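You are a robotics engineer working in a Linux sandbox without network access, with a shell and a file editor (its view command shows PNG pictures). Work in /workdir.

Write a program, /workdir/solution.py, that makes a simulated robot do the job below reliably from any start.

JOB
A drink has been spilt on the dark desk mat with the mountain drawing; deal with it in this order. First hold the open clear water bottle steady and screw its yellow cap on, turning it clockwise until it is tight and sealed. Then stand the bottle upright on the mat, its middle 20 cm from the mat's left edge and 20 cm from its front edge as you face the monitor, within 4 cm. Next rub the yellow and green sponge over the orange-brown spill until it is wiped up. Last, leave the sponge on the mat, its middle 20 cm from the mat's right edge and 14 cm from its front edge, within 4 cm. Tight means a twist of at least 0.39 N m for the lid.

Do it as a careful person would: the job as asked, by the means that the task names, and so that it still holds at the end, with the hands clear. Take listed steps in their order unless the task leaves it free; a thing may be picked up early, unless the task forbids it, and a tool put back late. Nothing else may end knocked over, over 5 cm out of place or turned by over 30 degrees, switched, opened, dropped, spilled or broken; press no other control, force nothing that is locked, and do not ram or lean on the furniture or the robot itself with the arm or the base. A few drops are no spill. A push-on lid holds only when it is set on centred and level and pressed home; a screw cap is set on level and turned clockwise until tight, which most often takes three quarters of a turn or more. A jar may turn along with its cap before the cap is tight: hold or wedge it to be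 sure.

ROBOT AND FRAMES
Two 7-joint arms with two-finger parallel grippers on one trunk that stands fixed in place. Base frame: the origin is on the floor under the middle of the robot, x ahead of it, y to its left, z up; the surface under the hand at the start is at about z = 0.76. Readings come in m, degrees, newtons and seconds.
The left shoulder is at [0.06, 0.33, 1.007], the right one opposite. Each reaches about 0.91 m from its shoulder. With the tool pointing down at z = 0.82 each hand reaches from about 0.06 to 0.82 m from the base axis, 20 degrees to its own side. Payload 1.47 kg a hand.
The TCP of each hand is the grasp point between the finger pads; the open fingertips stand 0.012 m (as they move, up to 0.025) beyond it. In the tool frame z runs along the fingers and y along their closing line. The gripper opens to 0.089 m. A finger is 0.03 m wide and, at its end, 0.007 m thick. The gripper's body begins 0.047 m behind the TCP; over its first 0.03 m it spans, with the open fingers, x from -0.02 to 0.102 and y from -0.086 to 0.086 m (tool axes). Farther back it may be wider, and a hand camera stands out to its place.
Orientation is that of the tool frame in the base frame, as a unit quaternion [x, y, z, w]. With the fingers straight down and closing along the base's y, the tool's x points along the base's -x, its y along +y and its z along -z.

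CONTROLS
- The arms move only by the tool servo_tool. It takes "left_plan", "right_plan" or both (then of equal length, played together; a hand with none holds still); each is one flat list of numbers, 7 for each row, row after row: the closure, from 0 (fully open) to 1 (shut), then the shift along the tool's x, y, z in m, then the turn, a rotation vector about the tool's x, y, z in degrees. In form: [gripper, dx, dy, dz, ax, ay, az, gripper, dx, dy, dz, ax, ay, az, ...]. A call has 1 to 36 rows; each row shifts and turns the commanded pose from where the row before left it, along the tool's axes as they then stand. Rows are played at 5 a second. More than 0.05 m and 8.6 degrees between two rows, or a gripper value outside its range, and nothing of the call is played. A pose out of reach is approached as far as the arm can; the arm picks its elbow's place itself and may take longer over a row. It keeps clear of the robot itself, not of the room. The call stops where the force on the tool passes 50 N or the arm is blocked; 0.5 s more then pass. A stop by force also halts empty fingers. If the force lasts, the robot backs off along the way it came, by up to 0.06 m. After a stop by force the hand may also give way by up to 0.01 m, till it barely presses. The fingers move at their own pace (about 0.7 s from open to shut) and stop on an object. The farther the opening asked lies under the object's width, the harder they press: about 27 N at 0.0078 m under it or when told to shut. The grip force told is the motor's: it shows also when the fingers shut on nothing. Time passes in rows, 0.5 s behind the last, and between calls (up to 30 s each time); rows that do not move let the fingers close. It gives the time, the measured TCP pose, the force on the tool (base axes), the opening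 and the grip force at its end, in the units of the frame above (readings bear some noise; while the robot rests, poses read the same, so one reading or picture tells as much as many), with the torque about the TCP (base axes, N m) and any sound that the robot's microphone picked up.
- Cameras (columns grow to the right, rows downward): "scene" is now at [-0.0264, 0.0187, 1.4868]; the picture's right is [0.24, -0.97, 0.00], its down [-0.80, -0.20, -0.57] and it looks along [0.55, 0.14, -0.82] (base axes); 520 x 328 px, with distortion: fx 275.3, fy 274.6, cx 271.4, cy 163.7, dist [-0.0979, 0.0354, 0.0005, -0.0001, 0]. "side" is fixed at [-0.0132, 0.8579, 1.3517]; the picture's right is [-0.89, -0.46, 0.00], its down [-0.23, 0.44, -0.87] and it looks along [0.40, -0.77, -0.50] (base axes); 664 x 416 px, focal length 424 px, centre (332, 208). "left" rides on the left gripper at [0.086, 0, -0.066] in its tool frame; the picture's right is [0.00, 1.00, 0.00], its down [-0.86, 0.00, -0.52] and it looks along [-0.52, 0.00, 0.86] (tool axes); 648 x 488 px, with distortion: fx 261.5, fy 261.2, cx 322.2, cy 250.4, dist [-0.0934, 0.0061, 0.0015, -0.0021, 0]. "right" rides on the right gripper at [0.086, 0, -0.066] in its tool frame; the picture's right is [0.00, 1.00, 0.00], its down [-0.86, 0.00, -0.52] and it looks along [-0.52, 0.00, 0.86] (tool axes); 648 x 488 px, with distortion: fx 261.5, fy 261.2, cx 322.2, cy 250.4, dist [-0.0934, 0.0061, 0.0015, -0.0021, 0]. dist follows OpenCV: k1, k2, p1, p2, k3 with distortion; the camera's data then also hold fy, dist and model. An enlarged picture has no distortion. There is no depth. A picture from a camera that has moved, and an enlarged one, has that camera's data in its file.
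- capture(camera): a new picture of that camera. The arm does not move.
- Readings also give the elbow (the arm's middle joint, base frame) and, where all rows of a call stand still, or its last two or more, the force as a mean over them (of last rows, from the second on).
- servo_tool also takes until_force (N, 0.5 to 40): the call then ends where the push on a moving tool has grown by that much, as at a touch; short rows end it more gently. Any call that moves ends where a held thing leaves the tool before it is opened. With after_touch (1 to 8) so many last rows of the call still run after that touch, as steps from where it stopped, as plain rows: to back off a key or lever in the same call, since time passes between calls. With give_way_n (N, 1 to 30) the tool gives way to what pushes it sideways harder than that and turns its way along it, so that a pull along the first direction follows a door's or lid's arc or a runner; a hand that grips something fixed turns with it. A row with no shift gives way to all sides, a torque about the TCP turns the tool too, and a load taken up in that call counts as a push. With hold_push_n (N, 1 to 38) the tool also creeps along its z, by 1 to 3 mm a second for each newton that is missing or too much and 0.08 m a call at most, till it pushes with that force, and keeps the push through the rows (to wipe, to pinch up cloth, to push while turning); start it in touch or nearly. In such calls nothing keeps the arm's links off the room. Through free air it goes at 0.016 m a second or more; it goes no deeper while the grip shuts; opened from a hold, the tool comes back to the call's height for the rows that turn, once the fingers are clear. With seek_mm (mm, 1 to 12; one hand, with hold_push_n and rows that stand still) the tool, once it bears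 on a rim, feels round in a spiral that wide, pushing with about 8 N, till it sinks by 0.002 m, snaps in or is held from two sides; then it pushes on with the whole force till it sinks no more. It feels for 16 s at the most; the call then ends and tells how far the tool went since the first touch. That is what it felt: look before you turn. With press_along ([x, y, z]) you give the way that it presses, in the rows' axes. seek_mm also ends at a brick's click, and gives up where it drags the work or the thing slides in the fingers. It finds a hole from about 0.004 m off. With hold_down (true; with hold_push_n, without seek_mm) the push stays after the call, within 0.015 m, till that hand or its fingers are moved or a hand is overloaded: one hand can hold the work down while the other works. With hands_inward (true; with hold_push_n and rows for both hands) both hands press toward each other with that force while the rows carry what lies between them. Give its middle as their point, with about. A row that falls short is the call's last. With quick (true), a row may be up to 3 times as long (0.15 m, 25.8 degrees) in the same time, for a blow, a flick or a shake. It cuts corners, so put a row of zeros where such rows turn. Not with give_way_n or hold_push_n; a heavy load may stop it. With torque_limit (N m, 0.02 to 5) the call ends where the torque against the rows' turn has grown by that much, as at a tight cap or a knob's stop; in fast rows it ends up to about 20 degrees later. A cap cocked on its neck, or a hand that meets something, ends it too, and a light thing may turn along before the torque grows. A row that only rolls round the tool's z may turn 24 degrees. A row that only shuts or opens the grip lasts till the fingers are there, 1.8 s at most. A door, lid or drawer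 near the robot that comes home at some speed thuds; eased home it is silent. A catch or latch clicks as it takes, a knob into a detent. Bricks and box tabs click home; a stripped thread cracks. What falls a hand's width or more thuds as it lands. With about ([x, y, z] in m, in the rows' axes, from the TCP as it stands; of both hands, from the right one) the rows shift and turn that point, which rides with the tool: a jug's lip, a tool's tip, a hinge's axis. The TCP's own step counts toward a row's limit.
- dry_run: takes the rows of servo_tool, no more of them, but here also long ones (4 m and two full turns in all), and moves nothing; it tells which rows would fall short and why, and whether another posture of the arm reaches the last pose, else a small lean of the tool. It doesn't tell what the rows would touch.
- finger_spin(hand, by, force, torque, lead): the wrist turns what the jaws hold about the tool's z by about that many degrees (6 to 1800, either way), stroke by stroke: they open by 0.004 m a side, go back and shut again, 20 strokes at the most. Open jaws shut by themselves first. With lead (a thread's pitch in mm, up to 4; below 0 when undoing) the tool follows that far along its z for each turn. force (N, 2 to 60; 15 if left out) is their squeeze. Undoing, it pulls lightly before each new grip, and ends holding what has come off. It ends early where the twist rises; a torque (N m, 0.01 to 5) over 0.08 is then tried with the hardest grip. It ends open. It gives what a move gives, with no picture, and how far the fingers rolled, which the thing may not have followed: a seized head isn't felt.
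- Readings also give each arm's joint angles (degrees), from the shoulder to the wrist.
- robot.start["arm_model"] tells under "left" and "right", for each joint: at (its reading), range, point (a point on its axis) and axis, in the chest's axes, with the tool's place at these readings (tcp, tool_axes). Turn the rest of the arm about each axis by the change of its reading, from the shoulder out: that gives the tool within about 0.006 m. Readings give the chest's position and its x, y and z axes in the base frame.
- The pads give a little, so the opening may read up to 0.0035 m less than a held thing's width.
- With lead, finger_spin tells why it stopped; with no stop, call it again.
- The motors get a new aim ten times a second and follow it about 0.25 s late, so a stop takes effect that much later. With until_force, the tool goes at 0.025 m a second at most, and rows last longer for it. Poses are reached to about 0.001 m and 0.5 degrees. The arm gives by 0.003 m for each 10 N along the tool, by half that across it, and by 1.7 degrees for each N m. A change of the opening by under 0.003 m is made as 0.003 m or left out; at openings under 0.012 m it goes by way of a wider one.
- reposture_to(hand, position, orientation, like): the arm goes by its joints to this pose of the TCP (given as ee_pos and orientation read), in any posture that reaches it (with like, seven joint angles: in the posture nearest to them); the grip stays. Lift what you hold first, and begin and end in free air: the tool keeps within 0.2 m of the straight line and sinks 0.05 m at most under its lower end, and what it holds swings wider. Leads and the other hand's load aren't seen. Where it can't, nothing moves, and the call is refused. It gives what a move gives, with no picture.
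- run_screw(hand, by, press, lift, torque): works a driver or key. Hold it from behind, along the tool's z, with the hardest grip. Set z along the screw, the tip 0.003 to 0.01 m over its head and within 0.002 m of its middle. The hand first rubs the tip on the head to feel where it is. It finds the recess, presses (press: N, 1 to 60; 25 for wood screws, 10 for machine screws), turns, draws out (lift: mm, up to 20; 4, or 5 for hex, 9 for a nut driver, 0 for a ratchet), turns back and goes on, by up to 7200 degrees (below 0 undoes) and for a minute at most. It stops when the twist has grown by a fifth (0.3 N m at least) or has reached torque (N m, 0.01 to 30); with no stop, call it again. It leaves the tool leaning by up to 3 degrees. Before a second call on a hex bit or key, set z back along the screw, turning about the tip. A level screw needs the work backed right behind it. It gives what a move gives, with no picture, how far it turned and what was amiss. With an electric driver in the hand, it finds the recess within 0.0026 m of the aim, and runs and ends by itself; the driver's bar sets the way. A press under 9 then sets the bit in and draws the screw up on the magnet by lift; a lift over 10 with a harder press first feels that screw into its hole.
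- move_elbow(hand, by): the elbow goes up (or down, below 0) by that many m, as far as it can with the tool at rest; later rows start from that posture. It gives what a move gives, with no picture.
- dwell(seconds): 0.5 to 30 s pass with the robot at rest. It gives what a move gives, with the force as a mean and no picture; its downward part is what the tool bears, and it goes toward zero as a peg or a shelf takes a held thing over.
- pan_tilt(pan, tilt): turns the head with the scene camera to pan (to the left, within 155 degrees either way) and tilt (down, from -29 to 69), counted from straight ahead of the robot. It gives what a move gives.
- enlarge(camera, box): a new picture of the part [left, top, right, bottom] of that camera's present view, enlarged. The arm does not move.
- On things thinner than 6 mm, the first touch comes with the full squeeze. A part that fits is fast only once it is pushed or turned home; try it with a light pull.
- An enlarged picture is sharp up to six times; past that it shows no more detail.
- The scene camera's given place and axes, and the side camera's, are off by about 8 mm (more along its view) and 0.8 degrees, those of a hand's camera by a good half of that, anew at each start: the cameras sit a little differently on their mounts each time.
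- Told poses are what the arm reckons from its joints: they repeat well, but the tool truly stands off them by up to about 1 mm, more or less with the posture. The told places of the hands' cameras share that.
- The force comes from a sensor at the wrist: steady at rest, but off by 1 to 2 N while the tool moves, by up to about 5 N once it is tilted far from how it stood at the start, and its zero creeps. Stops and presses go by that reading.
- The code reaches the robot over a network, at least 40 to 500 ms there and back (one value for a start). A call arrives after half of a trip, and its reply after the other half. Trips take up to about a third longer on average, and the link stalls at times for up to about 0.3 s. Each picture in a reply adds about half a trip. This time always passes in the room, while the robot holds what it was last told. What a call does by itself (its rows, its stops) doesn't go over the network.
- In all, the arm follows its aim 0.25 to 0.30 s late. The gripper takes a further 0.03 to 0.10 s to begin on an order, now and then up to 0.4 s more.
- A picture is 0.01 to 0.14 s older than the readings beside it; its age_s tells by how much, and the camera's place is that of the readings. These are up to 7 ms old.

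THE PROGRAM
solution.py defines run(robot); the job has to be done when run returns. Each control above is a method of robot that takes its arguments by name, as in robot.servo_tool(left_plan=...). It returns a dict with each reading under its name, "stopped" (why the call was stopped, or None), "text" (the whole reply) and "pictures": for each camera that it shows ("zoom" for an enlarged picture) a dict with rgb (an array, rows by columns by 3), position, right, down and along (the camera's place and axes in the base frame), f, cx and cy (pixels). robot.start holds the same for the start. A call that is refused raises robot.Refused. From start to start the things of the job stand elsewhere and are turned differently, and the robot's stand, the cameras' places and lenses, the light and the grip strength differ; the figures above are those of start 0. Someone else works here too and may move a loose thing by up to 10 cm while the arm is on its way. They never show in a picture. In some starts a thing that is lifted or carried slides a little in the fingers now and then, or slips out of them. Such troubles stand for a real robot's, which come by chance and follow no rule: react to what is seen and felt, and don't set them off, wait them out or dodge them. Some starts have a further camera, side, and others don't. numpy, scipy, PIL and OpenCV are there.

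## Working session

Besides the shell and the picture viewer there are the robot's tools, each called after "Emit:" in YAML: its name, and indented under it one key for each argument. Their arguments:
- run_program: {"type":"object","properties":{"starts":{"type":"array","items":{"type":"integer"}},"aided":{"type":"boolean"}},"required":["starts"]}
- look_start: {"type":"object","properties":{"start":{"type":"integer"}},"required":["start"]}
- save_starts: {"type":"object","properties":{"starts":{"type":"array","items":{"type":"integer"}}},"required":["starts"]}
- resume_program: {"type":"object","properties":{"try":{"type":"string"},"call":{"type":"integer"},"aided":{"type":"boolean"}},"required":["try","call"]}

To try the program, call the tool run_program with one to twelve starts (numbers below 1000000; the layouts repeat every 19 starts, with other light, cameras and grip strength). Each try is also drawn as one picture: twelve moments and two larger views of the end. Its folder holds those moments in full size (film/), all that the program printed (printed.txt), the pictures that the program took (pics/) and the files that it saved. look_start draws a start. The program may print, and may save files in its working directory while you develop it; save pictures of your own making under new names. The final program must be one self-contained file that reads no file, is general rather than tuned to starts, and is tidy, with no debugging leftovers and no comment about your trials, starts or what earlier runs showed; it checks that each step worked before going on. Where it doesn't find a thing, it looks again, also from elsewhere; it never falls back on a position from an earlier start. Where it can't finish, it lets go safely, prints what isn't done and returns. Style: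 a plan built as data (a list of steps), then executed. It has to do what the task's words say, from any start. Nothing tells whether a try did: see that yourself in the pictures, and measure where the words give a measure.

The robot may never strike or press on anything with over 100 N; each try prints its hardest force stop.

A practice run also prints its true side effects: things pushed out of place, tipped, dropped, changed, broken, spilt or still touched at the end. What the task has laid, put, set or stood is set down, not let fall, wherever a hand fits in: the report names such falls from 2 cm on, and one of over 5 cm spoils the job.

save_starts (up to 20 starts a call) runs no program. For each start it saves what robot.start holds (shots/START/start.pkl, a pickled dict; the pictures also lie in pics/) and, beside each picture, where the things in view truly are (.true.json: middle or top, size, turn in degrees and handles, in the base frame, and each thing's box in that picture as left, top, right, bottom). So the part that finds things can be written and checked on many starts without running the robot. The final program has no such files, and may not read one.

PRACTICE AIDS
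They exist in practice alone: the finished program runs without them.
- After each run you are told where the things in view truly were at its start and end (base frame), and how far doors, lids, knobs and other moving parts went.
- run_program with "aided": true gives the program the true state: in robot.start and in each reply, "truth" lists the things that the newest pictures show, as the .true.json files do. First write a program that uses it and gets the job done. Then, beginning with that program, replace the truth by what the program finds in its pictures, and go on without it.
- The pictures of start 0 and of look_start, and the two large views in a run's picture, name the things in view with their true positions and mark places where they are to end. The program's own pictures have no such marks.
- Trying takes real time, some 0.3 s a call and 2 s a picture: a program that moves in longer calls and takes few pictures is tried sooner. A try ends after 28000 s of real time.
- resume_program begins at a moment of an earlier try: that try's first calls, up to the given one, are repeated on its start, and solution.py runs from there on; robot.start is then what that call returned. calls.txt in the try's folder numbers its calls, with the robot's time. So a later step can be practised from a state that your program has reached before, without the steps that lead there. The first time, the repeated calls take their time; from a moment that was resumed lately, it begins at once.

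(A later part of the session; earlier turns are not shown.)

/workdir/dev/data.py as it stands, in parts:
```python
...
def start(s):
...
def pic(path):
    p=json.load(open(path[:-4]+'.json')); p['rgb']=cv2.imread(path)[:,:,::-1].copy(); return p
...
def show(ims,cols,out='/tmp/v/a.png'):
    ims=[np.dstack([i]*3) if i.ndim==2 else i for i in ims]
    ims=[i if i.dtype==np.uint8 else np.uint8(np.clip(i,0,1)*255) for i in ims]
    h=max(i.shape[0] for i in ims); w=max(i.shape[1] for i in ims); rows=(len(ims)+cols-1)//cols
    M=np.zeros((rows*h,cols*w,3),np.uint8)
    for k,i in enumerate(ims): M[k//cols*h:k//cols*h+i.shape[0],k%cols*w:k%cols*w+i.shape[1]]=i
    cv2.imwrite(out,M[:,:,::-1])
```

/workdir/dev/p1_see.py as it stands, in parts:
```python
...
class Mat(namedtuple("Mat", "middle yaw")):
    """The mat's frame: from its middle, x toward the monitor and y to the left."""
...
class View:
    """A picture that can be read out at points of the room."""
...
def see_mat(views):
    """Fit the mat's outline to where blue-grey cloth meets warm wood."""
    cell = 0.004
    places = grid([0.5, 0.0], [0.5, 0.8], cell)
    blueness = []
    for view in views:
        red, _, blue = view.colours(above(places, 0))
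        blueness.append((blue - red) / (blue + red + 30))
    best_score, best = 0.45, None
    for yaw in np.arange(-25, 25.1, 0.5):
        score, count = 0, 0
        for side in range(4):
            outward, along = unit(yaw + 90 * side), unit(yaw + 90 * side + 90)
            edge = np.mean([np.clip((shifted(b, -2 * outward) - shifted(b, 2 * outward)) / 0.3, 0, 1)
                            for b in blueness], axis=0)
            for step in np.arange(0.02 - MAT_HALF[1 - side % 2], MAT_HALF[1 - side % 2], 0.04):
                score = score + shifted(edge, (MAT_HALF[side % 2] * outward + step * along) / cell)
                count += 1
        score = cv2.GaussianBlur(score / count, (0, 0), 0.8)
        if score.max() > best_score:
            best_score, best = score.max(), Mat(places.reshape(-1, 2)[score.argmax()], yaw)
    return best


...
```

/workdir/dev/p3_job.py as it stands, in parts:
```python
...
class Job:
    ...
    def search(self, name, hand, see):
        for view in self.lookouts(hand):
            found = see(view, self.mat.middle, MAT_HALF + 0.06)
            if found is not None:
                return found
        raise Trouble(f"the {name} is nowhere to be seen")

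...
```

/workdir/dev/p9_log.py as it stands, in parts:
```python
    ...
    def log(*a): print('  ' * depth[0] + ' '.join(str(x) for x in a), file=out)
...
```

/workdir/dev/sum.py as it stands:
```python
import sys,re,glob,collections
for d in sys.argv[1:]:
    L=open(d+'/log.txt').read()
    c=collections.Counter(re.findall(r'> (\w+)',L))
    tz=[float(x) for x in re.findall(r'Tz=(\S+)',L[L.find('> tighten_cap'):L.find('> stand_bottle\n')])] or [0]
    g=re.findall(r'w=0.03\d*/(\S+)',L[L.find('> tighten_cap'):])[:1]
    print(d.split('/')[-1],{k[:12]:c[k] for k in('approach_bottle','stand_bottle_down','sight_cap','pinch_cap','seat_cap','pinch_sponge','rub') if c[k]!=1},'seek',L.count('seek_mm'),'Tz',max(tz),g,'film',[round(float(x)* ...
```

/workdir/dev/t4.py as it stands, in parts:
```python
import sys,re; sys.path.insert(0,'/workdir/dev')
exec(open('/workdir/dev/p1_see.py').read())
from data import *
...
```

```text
truly, at the end (base frame, m): water bottle middle [0.459, 0.243, 0.87], turned 18.0 degrees; desk mat top [0.42, 0.01, 0.763], turned -90.0 degrees; sponge middle [0.399, -0.258, 0.779]; lid middle [0.459, 0.243, 0.973], turned 29.0 degrees; computer power button middle [0.639, -0.335, 0.979], slid to -0.0 (shut 0.0, open 0.002); headphone level knob middle [0.634, -0.216, 0.942], turned to 0.0 degrees (shut 0.0, open 270.0); headphone gain switch middle [0.635, -0.187, 0.94], turned to -0.0 degrees (shut 0.0, open 34.0); headphone amplifier power switch middle [0.635, -0.167, 0.94], turned to -0.0 degrees (shut 0.0, open 34.0); input button middle [0.641, -0.216, 0.898], slid to -0.0 (shut 0.0, open 0.002); amplifier volume knob middle [0.641, 0.282, 0.902], turned to 0.0 degrees (shut 0.0, open 270.0); monitor power button middle [0.741, -0.246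, 1.046], slid to -0.0 (shut 0.0, open 0.002); amplifier gain switch middle [0.643, 0.328, 0.899], turned to -0.0 degrees (shut 0.0, open 34.0); amplifier power switch middle [0.643, 0.35, 0.899], turned to -0.0 degrees (shut 0.0, open 34.0); monitor screen middle [0.739, 0.08, 1.184], turned to -0.0 degrees (shut 0.0, open 14.0); amplifier valve middle [0.72, 0.246, 0.966], turned -90.0 degrees; headphone amplifier middle [0.72, -0.187, 0.94], turned -90.0 degrees
truly, parts that move: headphone level knob turns from 0 (shut) to 270 (open) degrees: 0 at the start, 0 to 0 on the way, 0 at the end; monitor screen turns from 0 (shut) to 14 (open) degrees: -0 at the start, -0 to -0 on the way, -0 at the end; amplifier volume knob turns from 0 (shut) to 270 (open) degrees: 0 at the start, 0 to 0 on the way, 0 at the end; input button slides from 0 (shut) to 2 (open) mm: -0 at the start, -0 to -0 on the way, -0 at the end; computer power button slides from 0 (shut) to 2 (open) mm: -0 at the start, -0 to -0 on the way, -0 at the end; monitor power button slides from 0 (shut) to 2 (open) mm: -0 at the start, -0 to -0 on the way, -0 at the end; watch puck turns from 0 (shut) to 88 (open) degrees: 0 at the start, 0 to 0 on the way, 0 at the end; amplifier gain switch turns from 0 (shut) to 34 (open) degrees: -0 at the start, -0 to -0 on the way, -0 at the end
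Done: find the mat and the things on it.
Done: hold the bottle steady.
Done: set the cap on the bottle.
Done: screw the cap tight.
Done: stand the bottle at its place.
Done: wipe up the spill.
Done: leave the sponge at its place.
Done: check that all has stayed in place.

start 67: the program ran to its end; ended at 1472 s after 666 calls; force stops 0; side effects: none; picture: runs/010_start67/film.png
truly, at the start (base frame, m): water bottle middle [0.558, 0.117, 0.87], turned 50.0 degrees; desk mat top [0.42, 0.01, 0.763], turned -90.0 degrees; sponge middle [0.554, -0.1, 0.779]; headphone level knob middle [0.634, -0.216, 0.942], turned to 0.0 degrees (shut 0.0, open 270.0); lens cover middle [0.689, 0.096, 1.4], turned to -0.0 degrees (shut 0.0, open 150.0); headphone amplifier middle [0.72, -0.187, 0.94], turned -90.0 degrees; monitor screen middle [0.739, 0.08, 1.184], turned to -0.0 degrees (shut 0.0, open 14.0); desk mat middle [0.46, -0.005, 0.762], turned -90.0 degrees; audio converter middle [0.721, -0.183, 0.897], turned -90.0 degrees; amplifier volume knob middle [0.641, 0.282, 0.902], turned to 0.0 degrees (shut 0.0, open 270.0); webcam middle [0.731, 0.095, 1.383], turned -91.0 degrees; watch puck middle [0.595, -0.276, 0.793], turned to 0.0 degrees (shut 0.0, open 88.0)
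truly, at the end (base frame, m): water bottle middle [0.471, 0.246, 0.87], turned 64.0 degrees; desk mat top [0.421, 0.01, 0.763], turned -90.0 degrees; sponge middle [0.41, -0.247, 0.779]; lid middle [0.471, 0.246, 0.973], turned -110.0 degrees; headphone level knob middle [0.634, -0.216, 0.942], turned to 0.0 degrees (shut 0.0, open 270.0); headphone gain switch middle [0.635, -0.187, 0.94], turned to -0.0 degrees (shut 0.0, open 34.0); headphone amplifier power switch middle [0.635, -0.167, 0.94], turned to -0.0 degrees (shut 0.0, open 34.0); input button middle [0.641, -0.216, 0.898], slid to -0.0 (shut 0.0, open 0.002); amplifier volume knob middle [0.641, 0.282, 0.902], turned to 0.0 degrees (shut 0.0, open 270.0); amplifier gain switch middle [0.643, 0.328, 0.899], turned to -0.0 degrees (shut 0.0, open 34.0); amplifier power switch middle [0.643, 0.35, 0.899], turned to -0.0 degrees (shut 0.0, open 34.0); monitor screen middle [0.739, 0.08, 1.184], turned to -0.0 degrees (shut 0.0, open 14.0); amplifier valve middle [0.72, 0.246, 0.966], turned -90.0 degrees; headphone amplifier middle [0.72, -0.187, 0.94], turned -90.0 degrees; watch puck middle [0.596, -0.276, 0.793], turned to 0.0 degrees (shut 0.0, open 88.0); audio converter middle [0.721, -0.183, 0.897], turned -90.0 degrees
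truly, parts that move: headphone level knob turns from 0 (shut) to 270 (open) degrees: 0 at the start, 0 to 0 on the way, 0 at the end; lens cover turns from 0 (shut) to 150 (open) degrees: -0 at the start, -0 to -0 on the way, -0 at the end; monitor screen turns from 0 (shut) to 14 (open) degrees: -0 at the start, -0 to -0 on the way, -0 at the end; amplifier volume knob turns from 0 (shut) to 270 (open) degrees: 0 at the start, 0 to 0 on the way, 0 at the end; watch puck turns from 0 (shut) to 88 (open) degrees: 0 at the start, 0 to 0 on the way, 0 at the end; amplifier gain switch turns from 0 (shut) to 34 (open) degrees: -0 at the start, -0 to -0 on the way, -0 at the end; amplifier power switch turns from 0 (shut) to 34 (open) degrees: -0 at the start, -0 to -0 on the way, -0 at the end; headphone gain switch turns from 0 (shut) to 34 (open) degrees: -0 at the start, -0 to -0 on the way, -0 at the end
Done: find the mat and the things on it.
Done: hold the bottle steady.
Could not set the cap on the bottle: the cap does not get onto the neck.
Could not set the cap on the bottle: the cap does not get onto the neck.
Done: set the cap on the bottle.
Done: screw the cap tight.
Done: stand the bottle at its place.
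Done: wipe up the spill.
Done: leave the sponge at its place.
Done: check that all has stayed in place.

start 72: the program ran to its end; ended at 328 s after 149 calls; force stops 0; side effects: none; picture: runs/010_start72/film.png
truly, at the start (base frame, m): water bottle middle [0.305, 0.114, 0.87], turned -172.0 degrees; desk mat top [0.37, 0.06, 0.763], turned -90.0 degrees; sponge middle [0.477, -0.086, 0.779]; headphone level knob middle [0.584, -0.166, 0.942], turned to 0.0 degrees (shut 0.0, open 270.0); headphone amplifier middle [0.67, -0.136, 0.94], turned -90.0 degrees; computer power button middle [0.589, -0.285, 0.979], slid to -0.0 (shut 0.0, open 0.002); monitor screen middle [0.689, 0.13, 1.184], turned to -0.0 degrees (shut 0.0, open 14.0); audio converter middle [0.671, -0.133, 0.897], turned -90.0 degrees; remote control middle [0.628, -0.004, 0.826], turned -90.0 degrees; amplifier valve middle [0.67, 0.296, 0.966], turned -90.0 degrees; monitor turntable middle [0.747, 0.122, 1.011], turned to 0.0 degrees (shut 0.0, open 6.0); amplifier volume knob middle [0.591, 0.332, 0.902], turned to 0.0 degrees (shut 0.0, open 270.0); organiser tray middle [0.646, 0.004, 0.825], turned -90.0 degrees; game controller middle [0.695, 0.108, 0.918], turned -84.0 degrees; watch puck middle [0.545, -0.226, 0.793], turned to 0.0 degrees (shut 0.0, open 88.0); desk mat middle [0.41, 0.046, 0.762], turned -90.0 degrees
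truly, at the end (base frame, m): water bottle middle [0.406, 0.291, 0.87], turned -171.0 degrees; desk mat top [0.371, 0.06, 0.763], turned -90.0 degrees; sponge middle [0.348, -0.199, 0.779]; lid middle [0.406, 0.291, 0.973], turned 8.0 degrees; headphone level knob middle [0.584, -0.166, 0.942], turned to 0.0 degrees (shut 0.0, open 270.0); headphone gain switch middle [0.585, -0.137, 0.94], turned to -0.0 degrees (shut 0.0, open 34.0); headphone amplifier power switch middle [0.585, -0.117, 0.94], turned to -0.0 degrees (shut 0.0, open 34.0); monitor screen middle [0.689, 0.13, 1.184], turned to -0.0 degrees (shut 0.0, open 14.0); input button middle [0.592, -0.166, 0.898], slid to -0.0 (shut 0.0, open 0.002); amplifier volume knob middle [0.591, 0.332, 0.902], turned to 0.0 degrees (shut 0.0, open 270.0); amplifier valve middle [0.67, 0.296, 0.966], turned -90.0 degrees; headphone amplifier middle [0.67, -0.136, 0.94], turned -90.0 degrees; mini computer middle [0.686, -0.347, 0.961], turned -91.0 degrees; watch puck middle [0.545, -0.226, 0.793], turned to 0.0 degrees (shut 0.0, open 88.0); portable drive middle [0.682, 0.228, 0.895], turned -90.0 degrees; audio converter middle [0.671, -0.133, 0.897], turned -90.0 degrees
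truly, parts that move: headphone level knob turns from 0 (shut) to 270 (open) degrees: 0 at the start, 0 to 0 on the way, 0 at the end; computer power button slides from 0 (shut) to 2 (open) mm: -0 at the start, -0 to -0 on the way, -0 at the end; monitor screen turns from 0 (shut) to 14 (open) degrees: -0 at the start, -0 to -0 on the way, -0 at the end; monitor turntable turns from 0 (shut) to 6 (open) degrees: 0 at the start, 0 to 0 on the way, 0 at the end; amplifier volume knob turns from 0 (shut) to 270 (open) degrees: 0 at the start, 0 to 0 on the way, 0 at the end; watch puck turns from 0 (shut) to 88 (open) degrees: 0 at the start, 0 to 0 on the way, 0 at the end; headphone gain switch turns from 0 (shut) to 34 (open) degrees: -0 at the start, -0 to -0 on the way, -0 at the end; headphone amplifier power switch turns from 0 (shut) to 34 (open) degrees: -0 at the start, -0 to -0 on the way, -0 at the end
Done: find the mat and the things on it.
Done: hold the bottle steady.
Done: set the cap on the bottle.
Done: screw the cap tight.
Done: stand the bottle at its place.
Done: wipe up the spill.
Done: leave the sponge at its place.
Done: check that all has stayed in place.

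start 59: the program ran to its end; ended at 275 s after 146 calls; force stops 0; side effects: none; picture: runs/010_start59/film.png
truly, at the start (base frame, m): water bottle middle [0.405, 0.116, 0.87], turned -141.0 degrees; desk mat top [0.47, 0.06, 0.763], turned -90.0 degrees; sponge middle [0.598, -0.075, 0.779]; headphone level knob middle [0.684, -0.166, 0.942], turned to 0.0 degrees (shut 0.0, open 270.0); lid middle [0.45, 0.2, 0.77], turned -90.0 degrees; desk mat middle [0.51, 0.046, 0.762], turned -90.0 degrees; headphone amplifier middle [0.77, -0.136, 0.94], turned -90.0 degrees
truly, at the end (base frame, m): water bottle middle [0.518, 0.305, 0.87], turned -146.0 degrees; desk mat top [0.47, 0.06, 0.763], turned -90.0 degrees; sponge middle [0.456, -0.2, 0.779]; lid middle [0.518, 0.305, 0.973], turned -6.0 degrees; headphone level knob middle [0.684, -0.166, 0.942], turned to 0.0 degrees (shut 0.0, open 270.0); input button middle [0.692, -0.166, 0.898], slid to -0.0 (shut 0.0, open 0.002); amplifier volume knob middle [0.691, 0.332, 0.902], turned to 0.0 degrees (shut 0.0, open 270.0); monitor screen middle [0.789, 0.13, 1.184], turned to -0.0 degrees (shut 0.0, open 14.0)
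truly, parts that move: headphone level knob turns from 0 (shut) to 270 (open) degrees: 0 at the start, 0 to 0 on the way, 0 at the end; amplifier volume knob turns from 0 (shut) to 270 (open) degrees: 0 at the start, 0 to 0 on the way, 0 at the end; monitor screen turns from 0 (shut) to 14 (open) degrees: -0 at the start, -0 to -0 on the way, -0 at the end; computer power button slides from 0 (shut) to 2 (open) mm: -0 at the start, -0 to -0 on the way, -0 at the end; input button slides from 0 (shut) to 2 (open) mm: -0 at the start, -0 to -0 on the way, -0 at the end; watch puck turns from 0 (shut) to 88 (open) degrees: 0 at the start, 0 to 0 on the way, 0 at the end; lens cover turns from 0 (shut) to 150 (open) degrees: -0 at the start, -0 to -0 on the way, -0 at the end; amplifier gain switch turns from 0 (shut) to 34 (open) degrees: -0 at the start, -0 to -0 on the way, -0 at the end
Done: find the mat and the things on it.
Done: hold the bottle steady.
Done: set the cap on the bottle.
Done: screw the cap tight.
Done: stand the bottle at its place.
Done: wipe up the spill.
Done: leave the sponge at its place.
Done: check that all has stayed in place.

start 66: the program ran to its end; ended at 264 s after 130 calls; force stops 0; side effects: none; picture: runs/010_start66/film.png
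truly, at the start (base frame, m): water bottle middle [0.554, 0.042, 0.87], turned -109.0 degrees; desk mat top [0.42, 0.01, 0.763], turned -90.0 degrees; sponge middle [0.293, -0.093, 0.779]; headphone level knob middle [0.634, -0.216, 0.942], turned to 0.0 degrees (shut 0.0, open 270.0); computer power button middle [0.639, -0.335, 0.979], slid to -0.0 (shut 0.0, open 0.002); lid middle [0.4, 0.15, 0.77], turned -90.0 degrees; monitor screen middle [0.739, 0.08, 1.184], turned to -0.0 degrees (shut 0.0, open 14.0); amplifier volume knob middle [0.641, 0.282, 0.902], turned to 0.0 degrees (shut 0.0, open 270.0); amplifier valve middle [0.72, 0.246, 0.966], turned -90.0 degrees; headphone amplifier middle [0.72, -0.187, 0.94], turned -90.0 degrees; desk mat middle [0.46, -0.005, 0.762], turned -90.0 degrees; audio converter middle [0.721, -0.183, 0.897], turned -90.0 degrees; watch puck middle [0.595, -0.276, 0.793], turned to 0.0 degrees (shut 0.0, open 88.0); portable drive middle [0.732, 0.178, 0.895], turned -90.0 degrees; remote control middle [0.678, 0.194, 0.826], turned -90.0 degrees
truly, at the end (base frame, m): water bottle middle [0.461, 0.237, 0.87], turned -86.0 degrees; desk mat top [0.42, 0.01, 0.763], turned -90.0 degrees; sponge middle [0.394, -0.257, 0.779]; lid middle [0.461, 0.237, 0.973], turned 32.0 degrees; headphone level knob middle [0.634, -0.216, 0.942], turned to 0.0 degrees (shut 0.0, open 270.0); headphone gain switch middle [0.635, -0.187, 0.94], turned to -0.0 degrees (shut 0.0, open 34.0); headphone amplifier power switch middle [0.635, -0.167, 0.94], turned to -0.0 degrees (shut 0.0, open 34.0); input button middle [0.641, -0.216, 0.898], slid to -0.0 (shut 0.0, open 0.002); amplifier volume knob middle [0.641, 0.282, 0.902], turned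 to 0.0 degrees (shut 0.0, open 270.0); amplifier gain switch middle [0.643, 0.328, 0.899], turned to -0.0 degrees (shut 0.0, open 34.0); amplifier power switch middle [0.643, 0.35, 0.899], turned to -0.0 degrees (shut 0.0, open 34.0); monitor screen middle [0.739, 0.08, 1.184], turned to -0.0 degrees (shut 0.0, open 14.0); amplifier valve middle [0.72, 0.246, 0.966], turned -90.0 degrees; headphone amplifier middle [0.72, -0.187, 0.94], turned -90.0 degrees; watch puck middle [0.595, -0.276, 0.793], turned to 0.0 degrees (shut 0.0, open 88.0); audio converter middle [0.721, -0.183, 0.897], turned -90.0 degrees
truly, parts that move: headphone level knob turns from 0 (shut) to 270 (open) degrees: 0 at the start, 0 to 0 on the way, 0 at the end; computer power button slides from 0 (shut) to 2 (open) mm: -0 at the start, -0 to -0 on the way, -0 at the end; monitor screen turns from 0 (shut) to 14 (open) degrees: -0 at the start, -0 to -0 on the way, -0 at the end; amplifier volume knob turns from 0 (shut) to 270 (open) degrees: 0 at the start, 0 to 0 on the way, 0 at the end; watch puck turns from 0 (shut) to 88 (open) degrees: 0 at the start, 0 to 0 on the way, 0 at the end; amplifier gain switch turns from 0 (shut) to 34 (open) degrees: -0 at the start, -0 to -0 on the way, -0 at the end; amplifier power switch turns from 0 (shut) to 34 (open) degrees: -0 at the start, -0 to -0 on the way, -0 at the end; headphone gain switch turns from 0 (shut) to 34 (open) degrees: -0 at the start, -0 to -0 on the way, -0 at the end
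Done: find the mat and the things on it.
Done: hold the bottle steady.
Done: set the cap on the bottle.
Done: screw the cap tight.
Done: stand the bottle at its place.
Done: wipe up the spill.
Done: leave the sponge at its place.
Done: check that all has stayed in place.

start 29: the program ran to its end; ended at 380 s after 190 calls; force stops 0; side effects: none; picture: runs/010_start29/film.png
truly, at the start (base frame, m): water bottle middle [0.558, 0.117, 0.87], turned 50.0 degrees; desk mat top [0.42, 0.01, 0.763], turned -90.0 degrees; sponge middle [0.554, -0.1, 0.779]; headphone level knob middle [0.634, -0.216, 0.942], turned to 0.0 degrees (shut 0.0, open 270.0); lid middle [0.4, 0.15, 0.77], turned -90.0 degrees; monitor screen middle [0.739, 0.08, 1.184], turned to -0.0 degrees (shut 0.0, open 14.0); computer power button middle [0.639, -0.335, 0.979], slid to -0.0 (shut 0.0, open 0.002); amplifier volume knob middle [0.641, 0.282, 0.902], turned to 0.0 degrees (shut 0.0, open 270.0); desk mat middle [0.461, -0.004, 0.762], turned -90.0 degrees; headphone amplifier middle [0.72, -0.186, 0.94], turned -90.0 degrees; amplifier valve middle [0.72, 0.246, 0.966], turned -90.0 degrees; audio converter middle [0.721, -0.183, 0.897], turned -90.0 degrees; remote control middle [0.678, -0.054, 0.826], turned -90.0 degrees; portable drive middle [0.732, 0.179, 0.895], turned -90.0 degrees
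truly, at the end (base frame, m): water bottle middle [0.455, 0.247, 0.87], turned 65.0 degrees; desk mat top [0.42, 0.01, 0.763], turned -90.0 degrees; sponge middle [0.407, -0.242, 0.779]; lid middle [0.455, 0.247, 0.973], turned 32.0 degrees; headphone level knob middle [0.634, -0.216, 0.942], turned to 0.0 degrees (shut 0.0, open 270.0); headphone gain switch middle [0.635, -0.187, 0.94], turned to -0.0 degrees (shut 0.0, open 34.0); headphone amplifier power switch middle [0.635, -0.167, 0.94], turned to -0.0 degrees (shut 0.0, open 34.0); amplifier volume knob middle [0.641, 0.282, 0.902], turned to 0.0 degrees (shut 0.0, open 270.0); input button middle [0.642, -0.216, 0.898], slid to -0.0 (shut 0.0, open 0.002); amplifier gain switch middle [0.643, 0.328, 0.899], turned to -0.0 degrees (shut 0.0, open 34.0); monitor screen middle [0.739, 0.08, 1.184], turned to -0.0 degrees (shut 0.0, open 14.0); amplifier valve middle [0.72, 0.246, 0.966], turned -90.0 degrees; headphone amplifier middle [0.72, -0.186, 0.94], turned -90.0 degrees; watch puck middle [0.595, -0.276, 0.793], turned to 0.0 degrees (shut 0.0, open 88.0); audio converter middle [0.721, -0.183, 0.897], turned -90.0 degrees
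truly, parts that move: headphone level knob turns from 0 (shut) to 270 (open) degrees: 0 at the start, 0 to 0 on the way, 0 at the end; monitor screen turns from 0 (shut) to 14 (open) degrees: -0 at the start, -0 to -0 on the way, -0 at the end; computer power button slides from 0 (shut) to 2 (open) mm: -0 at the start, -0 to -0 on the way, -0 at the end; amplifier volume knob turns from 0 (shut) to 270 (open) degrees: 0 at the start, 0 to 0 on the way, 0 at the end; watch puck turns from 0 (shut) to 88 (open) degrees: 0 at the start, 0 to 0 on the way, 0 at the end; amplifier gain switch turns from 0 (shut) to 34 (open) degrees: -0 at the start, -0 to -0 on the way, -0 at the end; headphone gain switch turns from 0 (shut) to 34 (open) degrees: -0 at the start, -0 to -0 on the way, -0 at the end; headphone amplifier power switch turns from 0 (shut) to 34 (open) degrees: -0 at the start, -0 to -0 on the way, -0 at the end
Done: find the mat and the things on it.
Done: hold the bottle steady.
Done: set the cap on the bottle.
Done: screw the cap tight.
Done: stand the bottle at its place.
Done: wipe up the spill.
Done: leave the sponge at its place.
Done: check that all has stayed in place.
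```

```bash
cd /workdir; python3 dev/sum.py runs/010_* | cut -c1-230; cat > dev/caplog.py <<'E'
import sys,re,numpy as np
L=open(sys.argv[1]+'/log.txt').read().split('\n'); lid=p=None; line=''
for l in L:
    m=re.search(r' L t=\S+ p=(\S+)',l)
    if m: p=np.array(eval(m.group(1))); n=l.split()[0]
    m=re.search(r'<lid \((\[.*?\]),(\S+?),',l)
    if m: lid=np.array(eval(m.group(1))); tilt=m.group(2)
    if '= cap_in_hand' in l: line+=f" | {n} true {np.round((lid-p)*1000+[0,0,19.5],0)} t{tilt} seen {np.round(np.array(l.split('[')[1][:-1].split(),float)*1000,1)}"
    if 'see_held_cap None' in l: line+=' N'
    if 'seek_mm' in l: line+=f' SEEK z={p[2]}'
    m=re.search(r'= (carry_cap|seat_cap|pinch_cap|sight_cap) (\w+)',l)
    if m and (m.group(2)=='False' or m.group(1)=='seat_cap'): print(re.sub(' +',' ',line),m.group(1),m.group(2),p[2],lid); line=''
E
python3 dev/caplog.py runs/010_start67;  python3 dev/caplog.py runs/010_start29
```

```text
010_start29 {'stand_bottle': 3, 'pinch_sponge': 3} seek 0 Tz 0.54 ['2.4'] film [0] None [('see_sponge', 5)] T 0 set()
010_start55 {'stand_bottle': 2} seek 0 Tz 0.55 ['25.9'] film [0] None [('see_sponge', 2)] T 0 set()
010_start56 {'stand_bottle': 2} seek 0 Tz 0.51 ['26.4'] film [0] None [('see_sponge', 4)] T 0 set()
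010_start57 {'stand_bottle': 2} seek 0 Tz 0.54 ['25.8'] film [0] None [('see_sponge', 3), ('see_mat', 2)] T 0 set()
010_start58 {'stand_bottle': 2} seek 0 Tz 0.56 ['26.7'] film [0] None [('see_sponge', 2)] T 0 set()
010_start59 {'stand_bottle': 2} seek 0 Tz 0.55 ['25.5'] film [0] None [('see_sponge', 2)] T 0 set()
010_start60 {'stand_bottle': 2} seek 0 Tz 0.53 ['25.8'] film [6] None [('see_sponge', 2)] T 0 set()
010_start61 {'stand_bottle': 3} seek 0 Tz 0.49 ['26.2'] film [0] None [('see_sponge', 6)] T 0 set()
010_start64 {'stand_bottle': 3} seek 0 Tz 0.49 ['27.2'] film [0] None [('see_sponge', 3)] T 0 set()
010_start66 {} seek 0 Tz 0.56 ['26.7'] film [0] None [('see_sponge', 1)] T 0 set()
010_start67 {'approach_bot': 3, 'sight_cap': 20, 'pinch_cap': 20, 'seat_cap': 18, 'pinch_sponge': 2} seek 17 Tz 0.53 ['26.3'] film [0] None [('see_sponge', 2)] T 2 {'the left tool went since the first touch: [, -, ]', 'the left to
010_start72 {'stand_bottle': 2} seek 0 Tz 0.62 ['26.4'] film [0] None [('see_sponge', 3)] T 0 set()
 | #46 true [ 1. -0. 1.] t1 seen [-6.1 1. 29.7] carry_cap False 1.0219 [0.37  0.217 0.77 ]
 | #62 true [-1. 0. 1.] t180 seen [-6.2 0.9 29.2] | #65 true [1. 0. 2.] t180 seen [-7.2 0.9 30.1] SEEK z=1.0009 seat_cap False 1.0009 [0.561 0.116 0.983]
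 | #88 true [-0. 1. 1.] t180 seen [-5.9 0.9 28.8] | #91 true [-0. 1. 1.] t180 seen [-6.6 0.7 29.7] SEEK z=1.0018 seat_cap False 1.0018 [0.554 0.112 0.983]
 | #114 true [-1. 2. 0.] t180 seen [-5.6 1.1 30.1] | #117 true [-1. 2. -1.] t180 seen [-6. 0.9 30.8] SEEK z=1.0028 seat_cap False 1.0028 [0.562 0.115 0.983]
 | #140 true [-1. 0. 0.] t180 seen [-6.2 0.8 30.3] | #143 true [-1. 1. -1.] t180 seen [-6.9 0.9 31.1] SEEK z=1.0028 seat_cap False 1.0028 [0.563 0.116 0.983]
 | #166 true [ 0. 1. -0.] t180 seen [-6.6 0.8 30.3] | #169 true [-0. 1. -1.] t179 seen [-6.9 0.8 30.8] SEEK z=1.0033 seat_cap False 1.0033 [0.554 0.112 0.983]
 | #192 true [0. 0. 0.] t180 seen [-6.3 1.1 29.5] | #195 true [ 0. 1. -0.] t180 seen [-6.7 0.7 30.5] SEEK z=1.0026 seat_cap False 1.0026 [0.553 0.112 0.983]
 | #218 true [-0. 0. 0.] t180 seen [-6.3 0.8 29.9] | #221 true [-1. 0. -0.] t180 seen [-7.1 0.9 31. ] SEEK z=1.0027 seat_cap False 1.0027 [0.554 0.112 0.983]
 | #267 true [-0. -0. 0.] t180 seen [-6.3 0.9 29.2] | #270 true [-1. 1. 0.] t180 seen [-7.1 0.7 30.3] SEEK z=1.0023 seat_cap False 1.0023 [0.554 0.114 0.983]
 | #293 true [-1. 1. 0.] t180 seen [-6.2 0.8 29.9] | #296 true [-0. 1. -1.] t180 seen [-6.9 0.8 31.1] SEEK z=1.0031 seat_cap False 1.0031 [0.562 0.116 0.983]
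 | #319 true [ 0. -0. 1.] t179 seen [-6.3 0.8 29.2] | #322 true [-1. 1. 0.] t179 seen [-6.8 0.7 30. ] SEEK z=1.002 seat_cap False 1.002 [0.555 0.113 0.983]
 | #345 true [0. 0. 0.] t180 seen [-6.7 0.9 29.9] | #348 true [-0. 0. -1.] t179 seen [-7. 0.8 30.7] SEEK z=1.0027 seat_cap False 1.0027 [0.555 0.113 0.983]
 | #371 true [ 0. -1. 0.] t180 seen [-6.8 1. 30. ] | #374 true [-1. 0. -1.] t180 seen [-7.3 0.7 31.4] SEEK z=1.0033 seat_cap False 1.0033 [0.563 0.116 0.983]
 | #397 true [-0. 1. 0.] t180 seen [-6.2 0.9 30.1] | #400 true [-0. 1. -2.] t180 seen [-7.1 0.9 31.4] SEEK z=1.0031 seat_cap False 1.0031 [0.553 0.114 0.983]
 | #423 true [-1. 0. 0.] t180 seen [-7.1 0.9 30.2] | #426 true [-0. 0. -0.] t180 seen [-7.5 0.8 31. ] SEEK z=1.0031 seat_cap False 1.0031 [0.556 0.112 0.983]
 | #449 true [-0. 0. 0.] t180 seen [-6.2 1. 30.4] | #452 true [-0. 1. -2.] t179 seen [-6.6 0.8 31.8] SEEK z=1.0037 seat_cap False 1.0037 [0.554 0.113 0.983]
 | #498 true [-0. -0. 0.] t180 seen [-6.9 1. 30.2] | #501 true [-0. 0. -1.] t180 seen [-7.3 0.8 30.9] SEEK z=1.003 seat_cap False 1.003 [0.554 0.114 0.983]
 | #524 true [-1. 1. 0.] t180 seen [-6.2 1. 30. ] | #527 true [-1. 1. -0.] t180 seen [-6.7 0.8 30.6] SEEK z=1.0027 seat_cap False 1.0027 [0.562 0.116 0.983]
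 | #550 true [0. 0. 0.] t180 seen [-6.1 0.9 30.3] carry_cap False 0.9933 [0.321 0.177 0.77 ]
 | #567 true [ 1. -2. 0.] t1 seen [-7. 1. 29.7] | #570 true [ 1. -1. 1.] t1 seen [-8. 1.1 31.3] seat_cap True 0.994 [0.557 0.118 0.976]
 | #46 true [0. 0. 0.] t0 seen [ 4.9 3.2 20.2] | #49 true [0. 0. 4.] t0 seen [ 4.2 3. 16.3] seat_cap True 0.9913 [0.558 0.118 0.976]
```

```bash
cd /workdir; cat >> dev/data.py <<'E'
def captures(d,cam='left'):
    """(picture path, log lines, index, last TCP of that hand, last true lid/bottle)"""
    import re
    L=open(d+'/log.txt').read().split('\n'); pics=sorted(glob.glob(d+f'/pics/*_{cam}.png'))[1:]; k=0; p=None; T={}
    for i,l in enumerate(L):
        m=re.search(r' %s t=\S+ p=(\S+)'%cam[0].upper(),l)
        if m: p=np.array(eval(m.group(1)))
        for m in re.finditer(r'<(\w+) (\(.*?\))>',l): T[m.group(1)]=eval(m.group(2))
        if "captu {'camera': '%s'}"%cam in l:
            if k<len(pics): yield pics[k],L,i,p,dict(T)
            k+=1
E
cat > /tmp/t.py <<'E'
import sys,re; sys.path.insert(0,'/workdir/dev')
from data import *
ims=[]
for d,n in (('010_start67',4),('010_start57',1),('010_start56',1),('010_start72',1),('009_start11',1)):
    c=[(f,T) for f,L,i,p,T in captures('/workdir/runs/'+d) if p is not None and abs(p[2]-.823)<.005][:n]
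    for f,T in c: ims.append(cv2.resize(pic(f)['rgb'][210:320,265:375],None,fx=2.5,fy=2.5,interpolation=cv2.INTER_CUBIC)); print(T.get('lid'))
show(ims,4)
E
python3 /tmp/t.py; grep -E "^ *#(46|47|48|49|50|51|52) " runs/010_start67/log.txt | sed -E 's/ +/ /g; s/q=\[[^]]*\]//' | cut -c1-260
```

```text
([0.4, 0.15, 0.77], 0, -90.0)
([0.37, 0.217, 0.77], 180, 135.0)
([0.369, 0.215, 0.77], 180, 131.0)
([0.369, 0.215, 0.77], 180, 128.0)
([0.35, 0.2, 0.77], 0, -90.0)
([0.4, 0.15, 0.77], 0, -90.0)
([0.35, 0.2, 0.77], 0, -90.0)
([0.45, 0.15, 0.77], 0, -90.0)
 #46 servo L t=65.7 p=[0.3991,0.1502,0.788] F=[-0.1,-0.2,-0.1] Tz=0.0 w=0.0313/26.1  <lid ([0.4,0.15,0.77],1,-90.0)>
 #47 captu {'camera': 'left'}
 #48 servo L t=68.4 p=[0.3984,0.1518,1.0219] F=[-0.1,0.2,0.1] Tz=0.02 w=0.0/16.1  !! heard: thud | stopped in row 9 (left hand): the held thing left the tool <lid ([0.37,0.217,0.77],179,135.0)>
 #49 servo L t=71.0 p=[0.3984,0.1514,1.022] F=[-0.3,0.0,0.0] Tz=0.0 w=0.0499/0.1  <lid ([0.37,0.217,0.77],180,135.0)>
 #50 captu {'camera': 'left'}
 #51 servo L t=76.7 p=[0.5572,0.118,1.0219] F=[-0.2,0.0,0.0] Tz=0.02 w=0.0499/0.1 
 #52 captu {'camera': 'left'}
```

View /tmp/v/a.png

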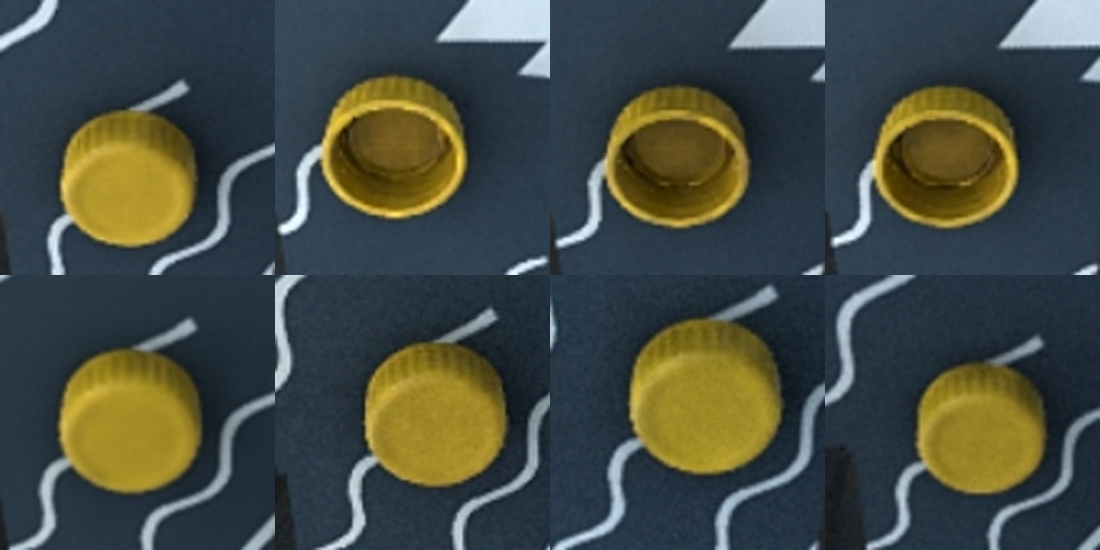

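```bash
cd /workdir; for s in 29 57 58 61 64; do grep -B1 -E "until_force': 2.0.*TOUCH" runs/010_start$s/log.txt | sed -E 's/ +/ /g; s/q=\[[^]]*\]//; s/<lid[^>]*>//' | cut -c1-200; done | head -12; sed -n '/^> stand_bottle/,/^> wipe/p' runs/010_start58/log.txt | grep " R " | head -4 | sed -E 's/ +/ /g; s/q=\[[^]]*\]//; s/<lid[^>]*>//' | cut -c1-170
cat > dev/t5.py <<'E'
import sys,re; sys.path.insert(0,'/workdir/dev')
exec(open('/workdir/dev/p1_see.py').read().replace('best_score, best = 0.45, None','best_score, best = 0.0, None').replace('''Mat(places.reshape(-1, 2)[score.argmax()], yaw)
    return best''','''Mat(places.reshape(-1, 2)[score.argmax()], yaw)
    return best_score,best'''))
from data import *
for d in sorted(glob.glob(sys.argv[1])):
    s=int(d.split('start')[1]); m=start(s%19)[1]['mat']
    fs=[sorted(glob.glob(d+f'/pics/*_{c}.png'))[1] for c in('right','left','scene')]
    sc,b=see_mat([View(pic(f)) for f in fs]); print(s,round(float(sc),2),np.round((b.middle-m)*1000),b.yaw,end='; ')
    if s==57: show([cv2.resize(pic(f)['rgb'],None,fx=.6,fy=.6) for f in fs],3)
E
python3 dev/t5.py '/workdir/runs/0[01][09]_*'
```

```text
 #90 servo {'until_force': 2.0} R t=167.2 p=[0.4956,0.1917,0.8835] F=[1.1,0.7,-4.8] Tz=0.19 w=0.0587/26.6  <wat ([0.497,0.196,0.879],1,60.0)> 
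 #91 servo {'until_force': 2.0} R t=169.8 p=[0.4763,0.2146,0.8841] F=[0.7,0.7,-4.7] Tz=0.14 w=0.0587/27.0  !! stopped in row 8 (right hand): TOUCH <wat ([0.477,0.218,0.874],3,62.0)> 
 #81 servo {'until_force': 2.0} R t=127.8 p=[0.4863,0.1817,0.8831] F=[1.2,0.3,-4.3] Tz=0.14 w=0.0605/27.1  <wat ([0.487,0.185,0.879],0,-100.0)> 
 #82 servo {'until_force': 2.0} R t=130.4 p=[0.4668,0.2106,0.8867] F=[1.0,1.8,1.6] Tz=0.11 w=0.0626/1.4  !! stopped in row 8 (right hand): TOUCH <wat ([0.467,0.213,0.87],0,-95.0)> 
 #39 servo R t=48.5 p=[0.4041,0.0686,0.8841] F=[-0.2,-0.6,-4.0] Tz=-0.03 w=0.0607/24.6  <wat ([0.405,0.072,0.88],0,-50.0)>
 #40 servo {'until_force': 2.0} R t=50.2 p=[0.4028,0.0509,0.8847] F=[-0.4,-0.9,0.2] Tz=-0.05 w=0.0627/2.3  !! stopped in row 6 (right hand): TOUCH <wat ([0.403,0.052,0.87],0,-51.0)>
 #83 servo R t=131.8 p=[0.5465,0.0683,0.883] F=[-0.1,-0.5,-4.4] Tz=0.02 w=0.0608/24.5  <wat ([0.548,0.071,0.878],0,3.0)> 
 #84 servo {'until_force': 2.0} R t=134.0 p=[0.5329,0.0942,0.8868] F=[0.0,0.6,1.6] Tz=0.01 w=0.0634/1.4  !! stopped in row 8 (right hand): TOUCH <wat ([0.534,0.096,0.87],1,5.0)> 
 #83 servo R t=157.7 p=[0.5017,0.0241,0.8836] F=[-2.4,-0.9,-1.3] Tz=-0.22 w=0.0591/24.0  <wat ([0.503,0.028,0.879],0,50.0)> 
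 #84 servo {'until_force': 2.0} R t=160.4 p=[0.4847,0.0577,0.884] F=[-2.6,-0.5,-1.6] Tz=-0.28 w=0.0591/24.3  <wat ([0.486,0.061,0.879],0,53.0)> 
 #85 servo {'until_force': 2.0} R t=163.2 p=[0.4675,0.0918,0.8847] F=[-2.3,-0.8,-0.9] Tz=-0.25 w=0.0591/23.9  <wat ([0.468,0.096,0.88],0,57.0)> 
 #86 servo {'until_force': 2.0} R t=165.9 p=[0.4492,0.1261,0.8839] F=[-1.6,-0.8,-1.2] Tz=-0.16 w=0.0591/24.0  <wat ([0.45,0.13,0.879],0,60.0)> 
11 0.57 [ 2. -3.] -0.5; 12 0.52 [ 2. -3.] -1.0; 13 0.64 [-4.  5.] 0.0; 14 0.57 [-2. -9.] -0.5; 16 0.45 [-2.  1.] 0.0; 2 0.64 [ 2. -5.] 0.0; 29 0.5 [-4.  1.] 0.5; 34 0.53 [-2. -1.] 0.0; 5 0.58 [ 2. -3.] 0.0; 6 0.69 [ 2. -3.] 0.0; 8 0.55 [-0.  1.] -0.5; 9 0.51 [-0.  1.] 0.5; 29 0.5 [-4.  1.] 0.5; 55 0.53 [2. 5.] 0.0; 56 0.62 [-0.  1.] 0.0; 57 0.41 [-2.  3.] 0.0; 58 0.5 [2. 3.] -0.5; 59 0.47 [6. 3.] 0.0; 60 0.53 [-2.  7.] -0.5; 61 0.52 [-2.  1.] -1.0; 64 0.63 [-4. -3.] -0.5; 66 0.49 [-4. -7.] -1.0; 67 0.56 [8. 1.] -0.5; 72 0.48 [-6. -1.] 0.0; 
```

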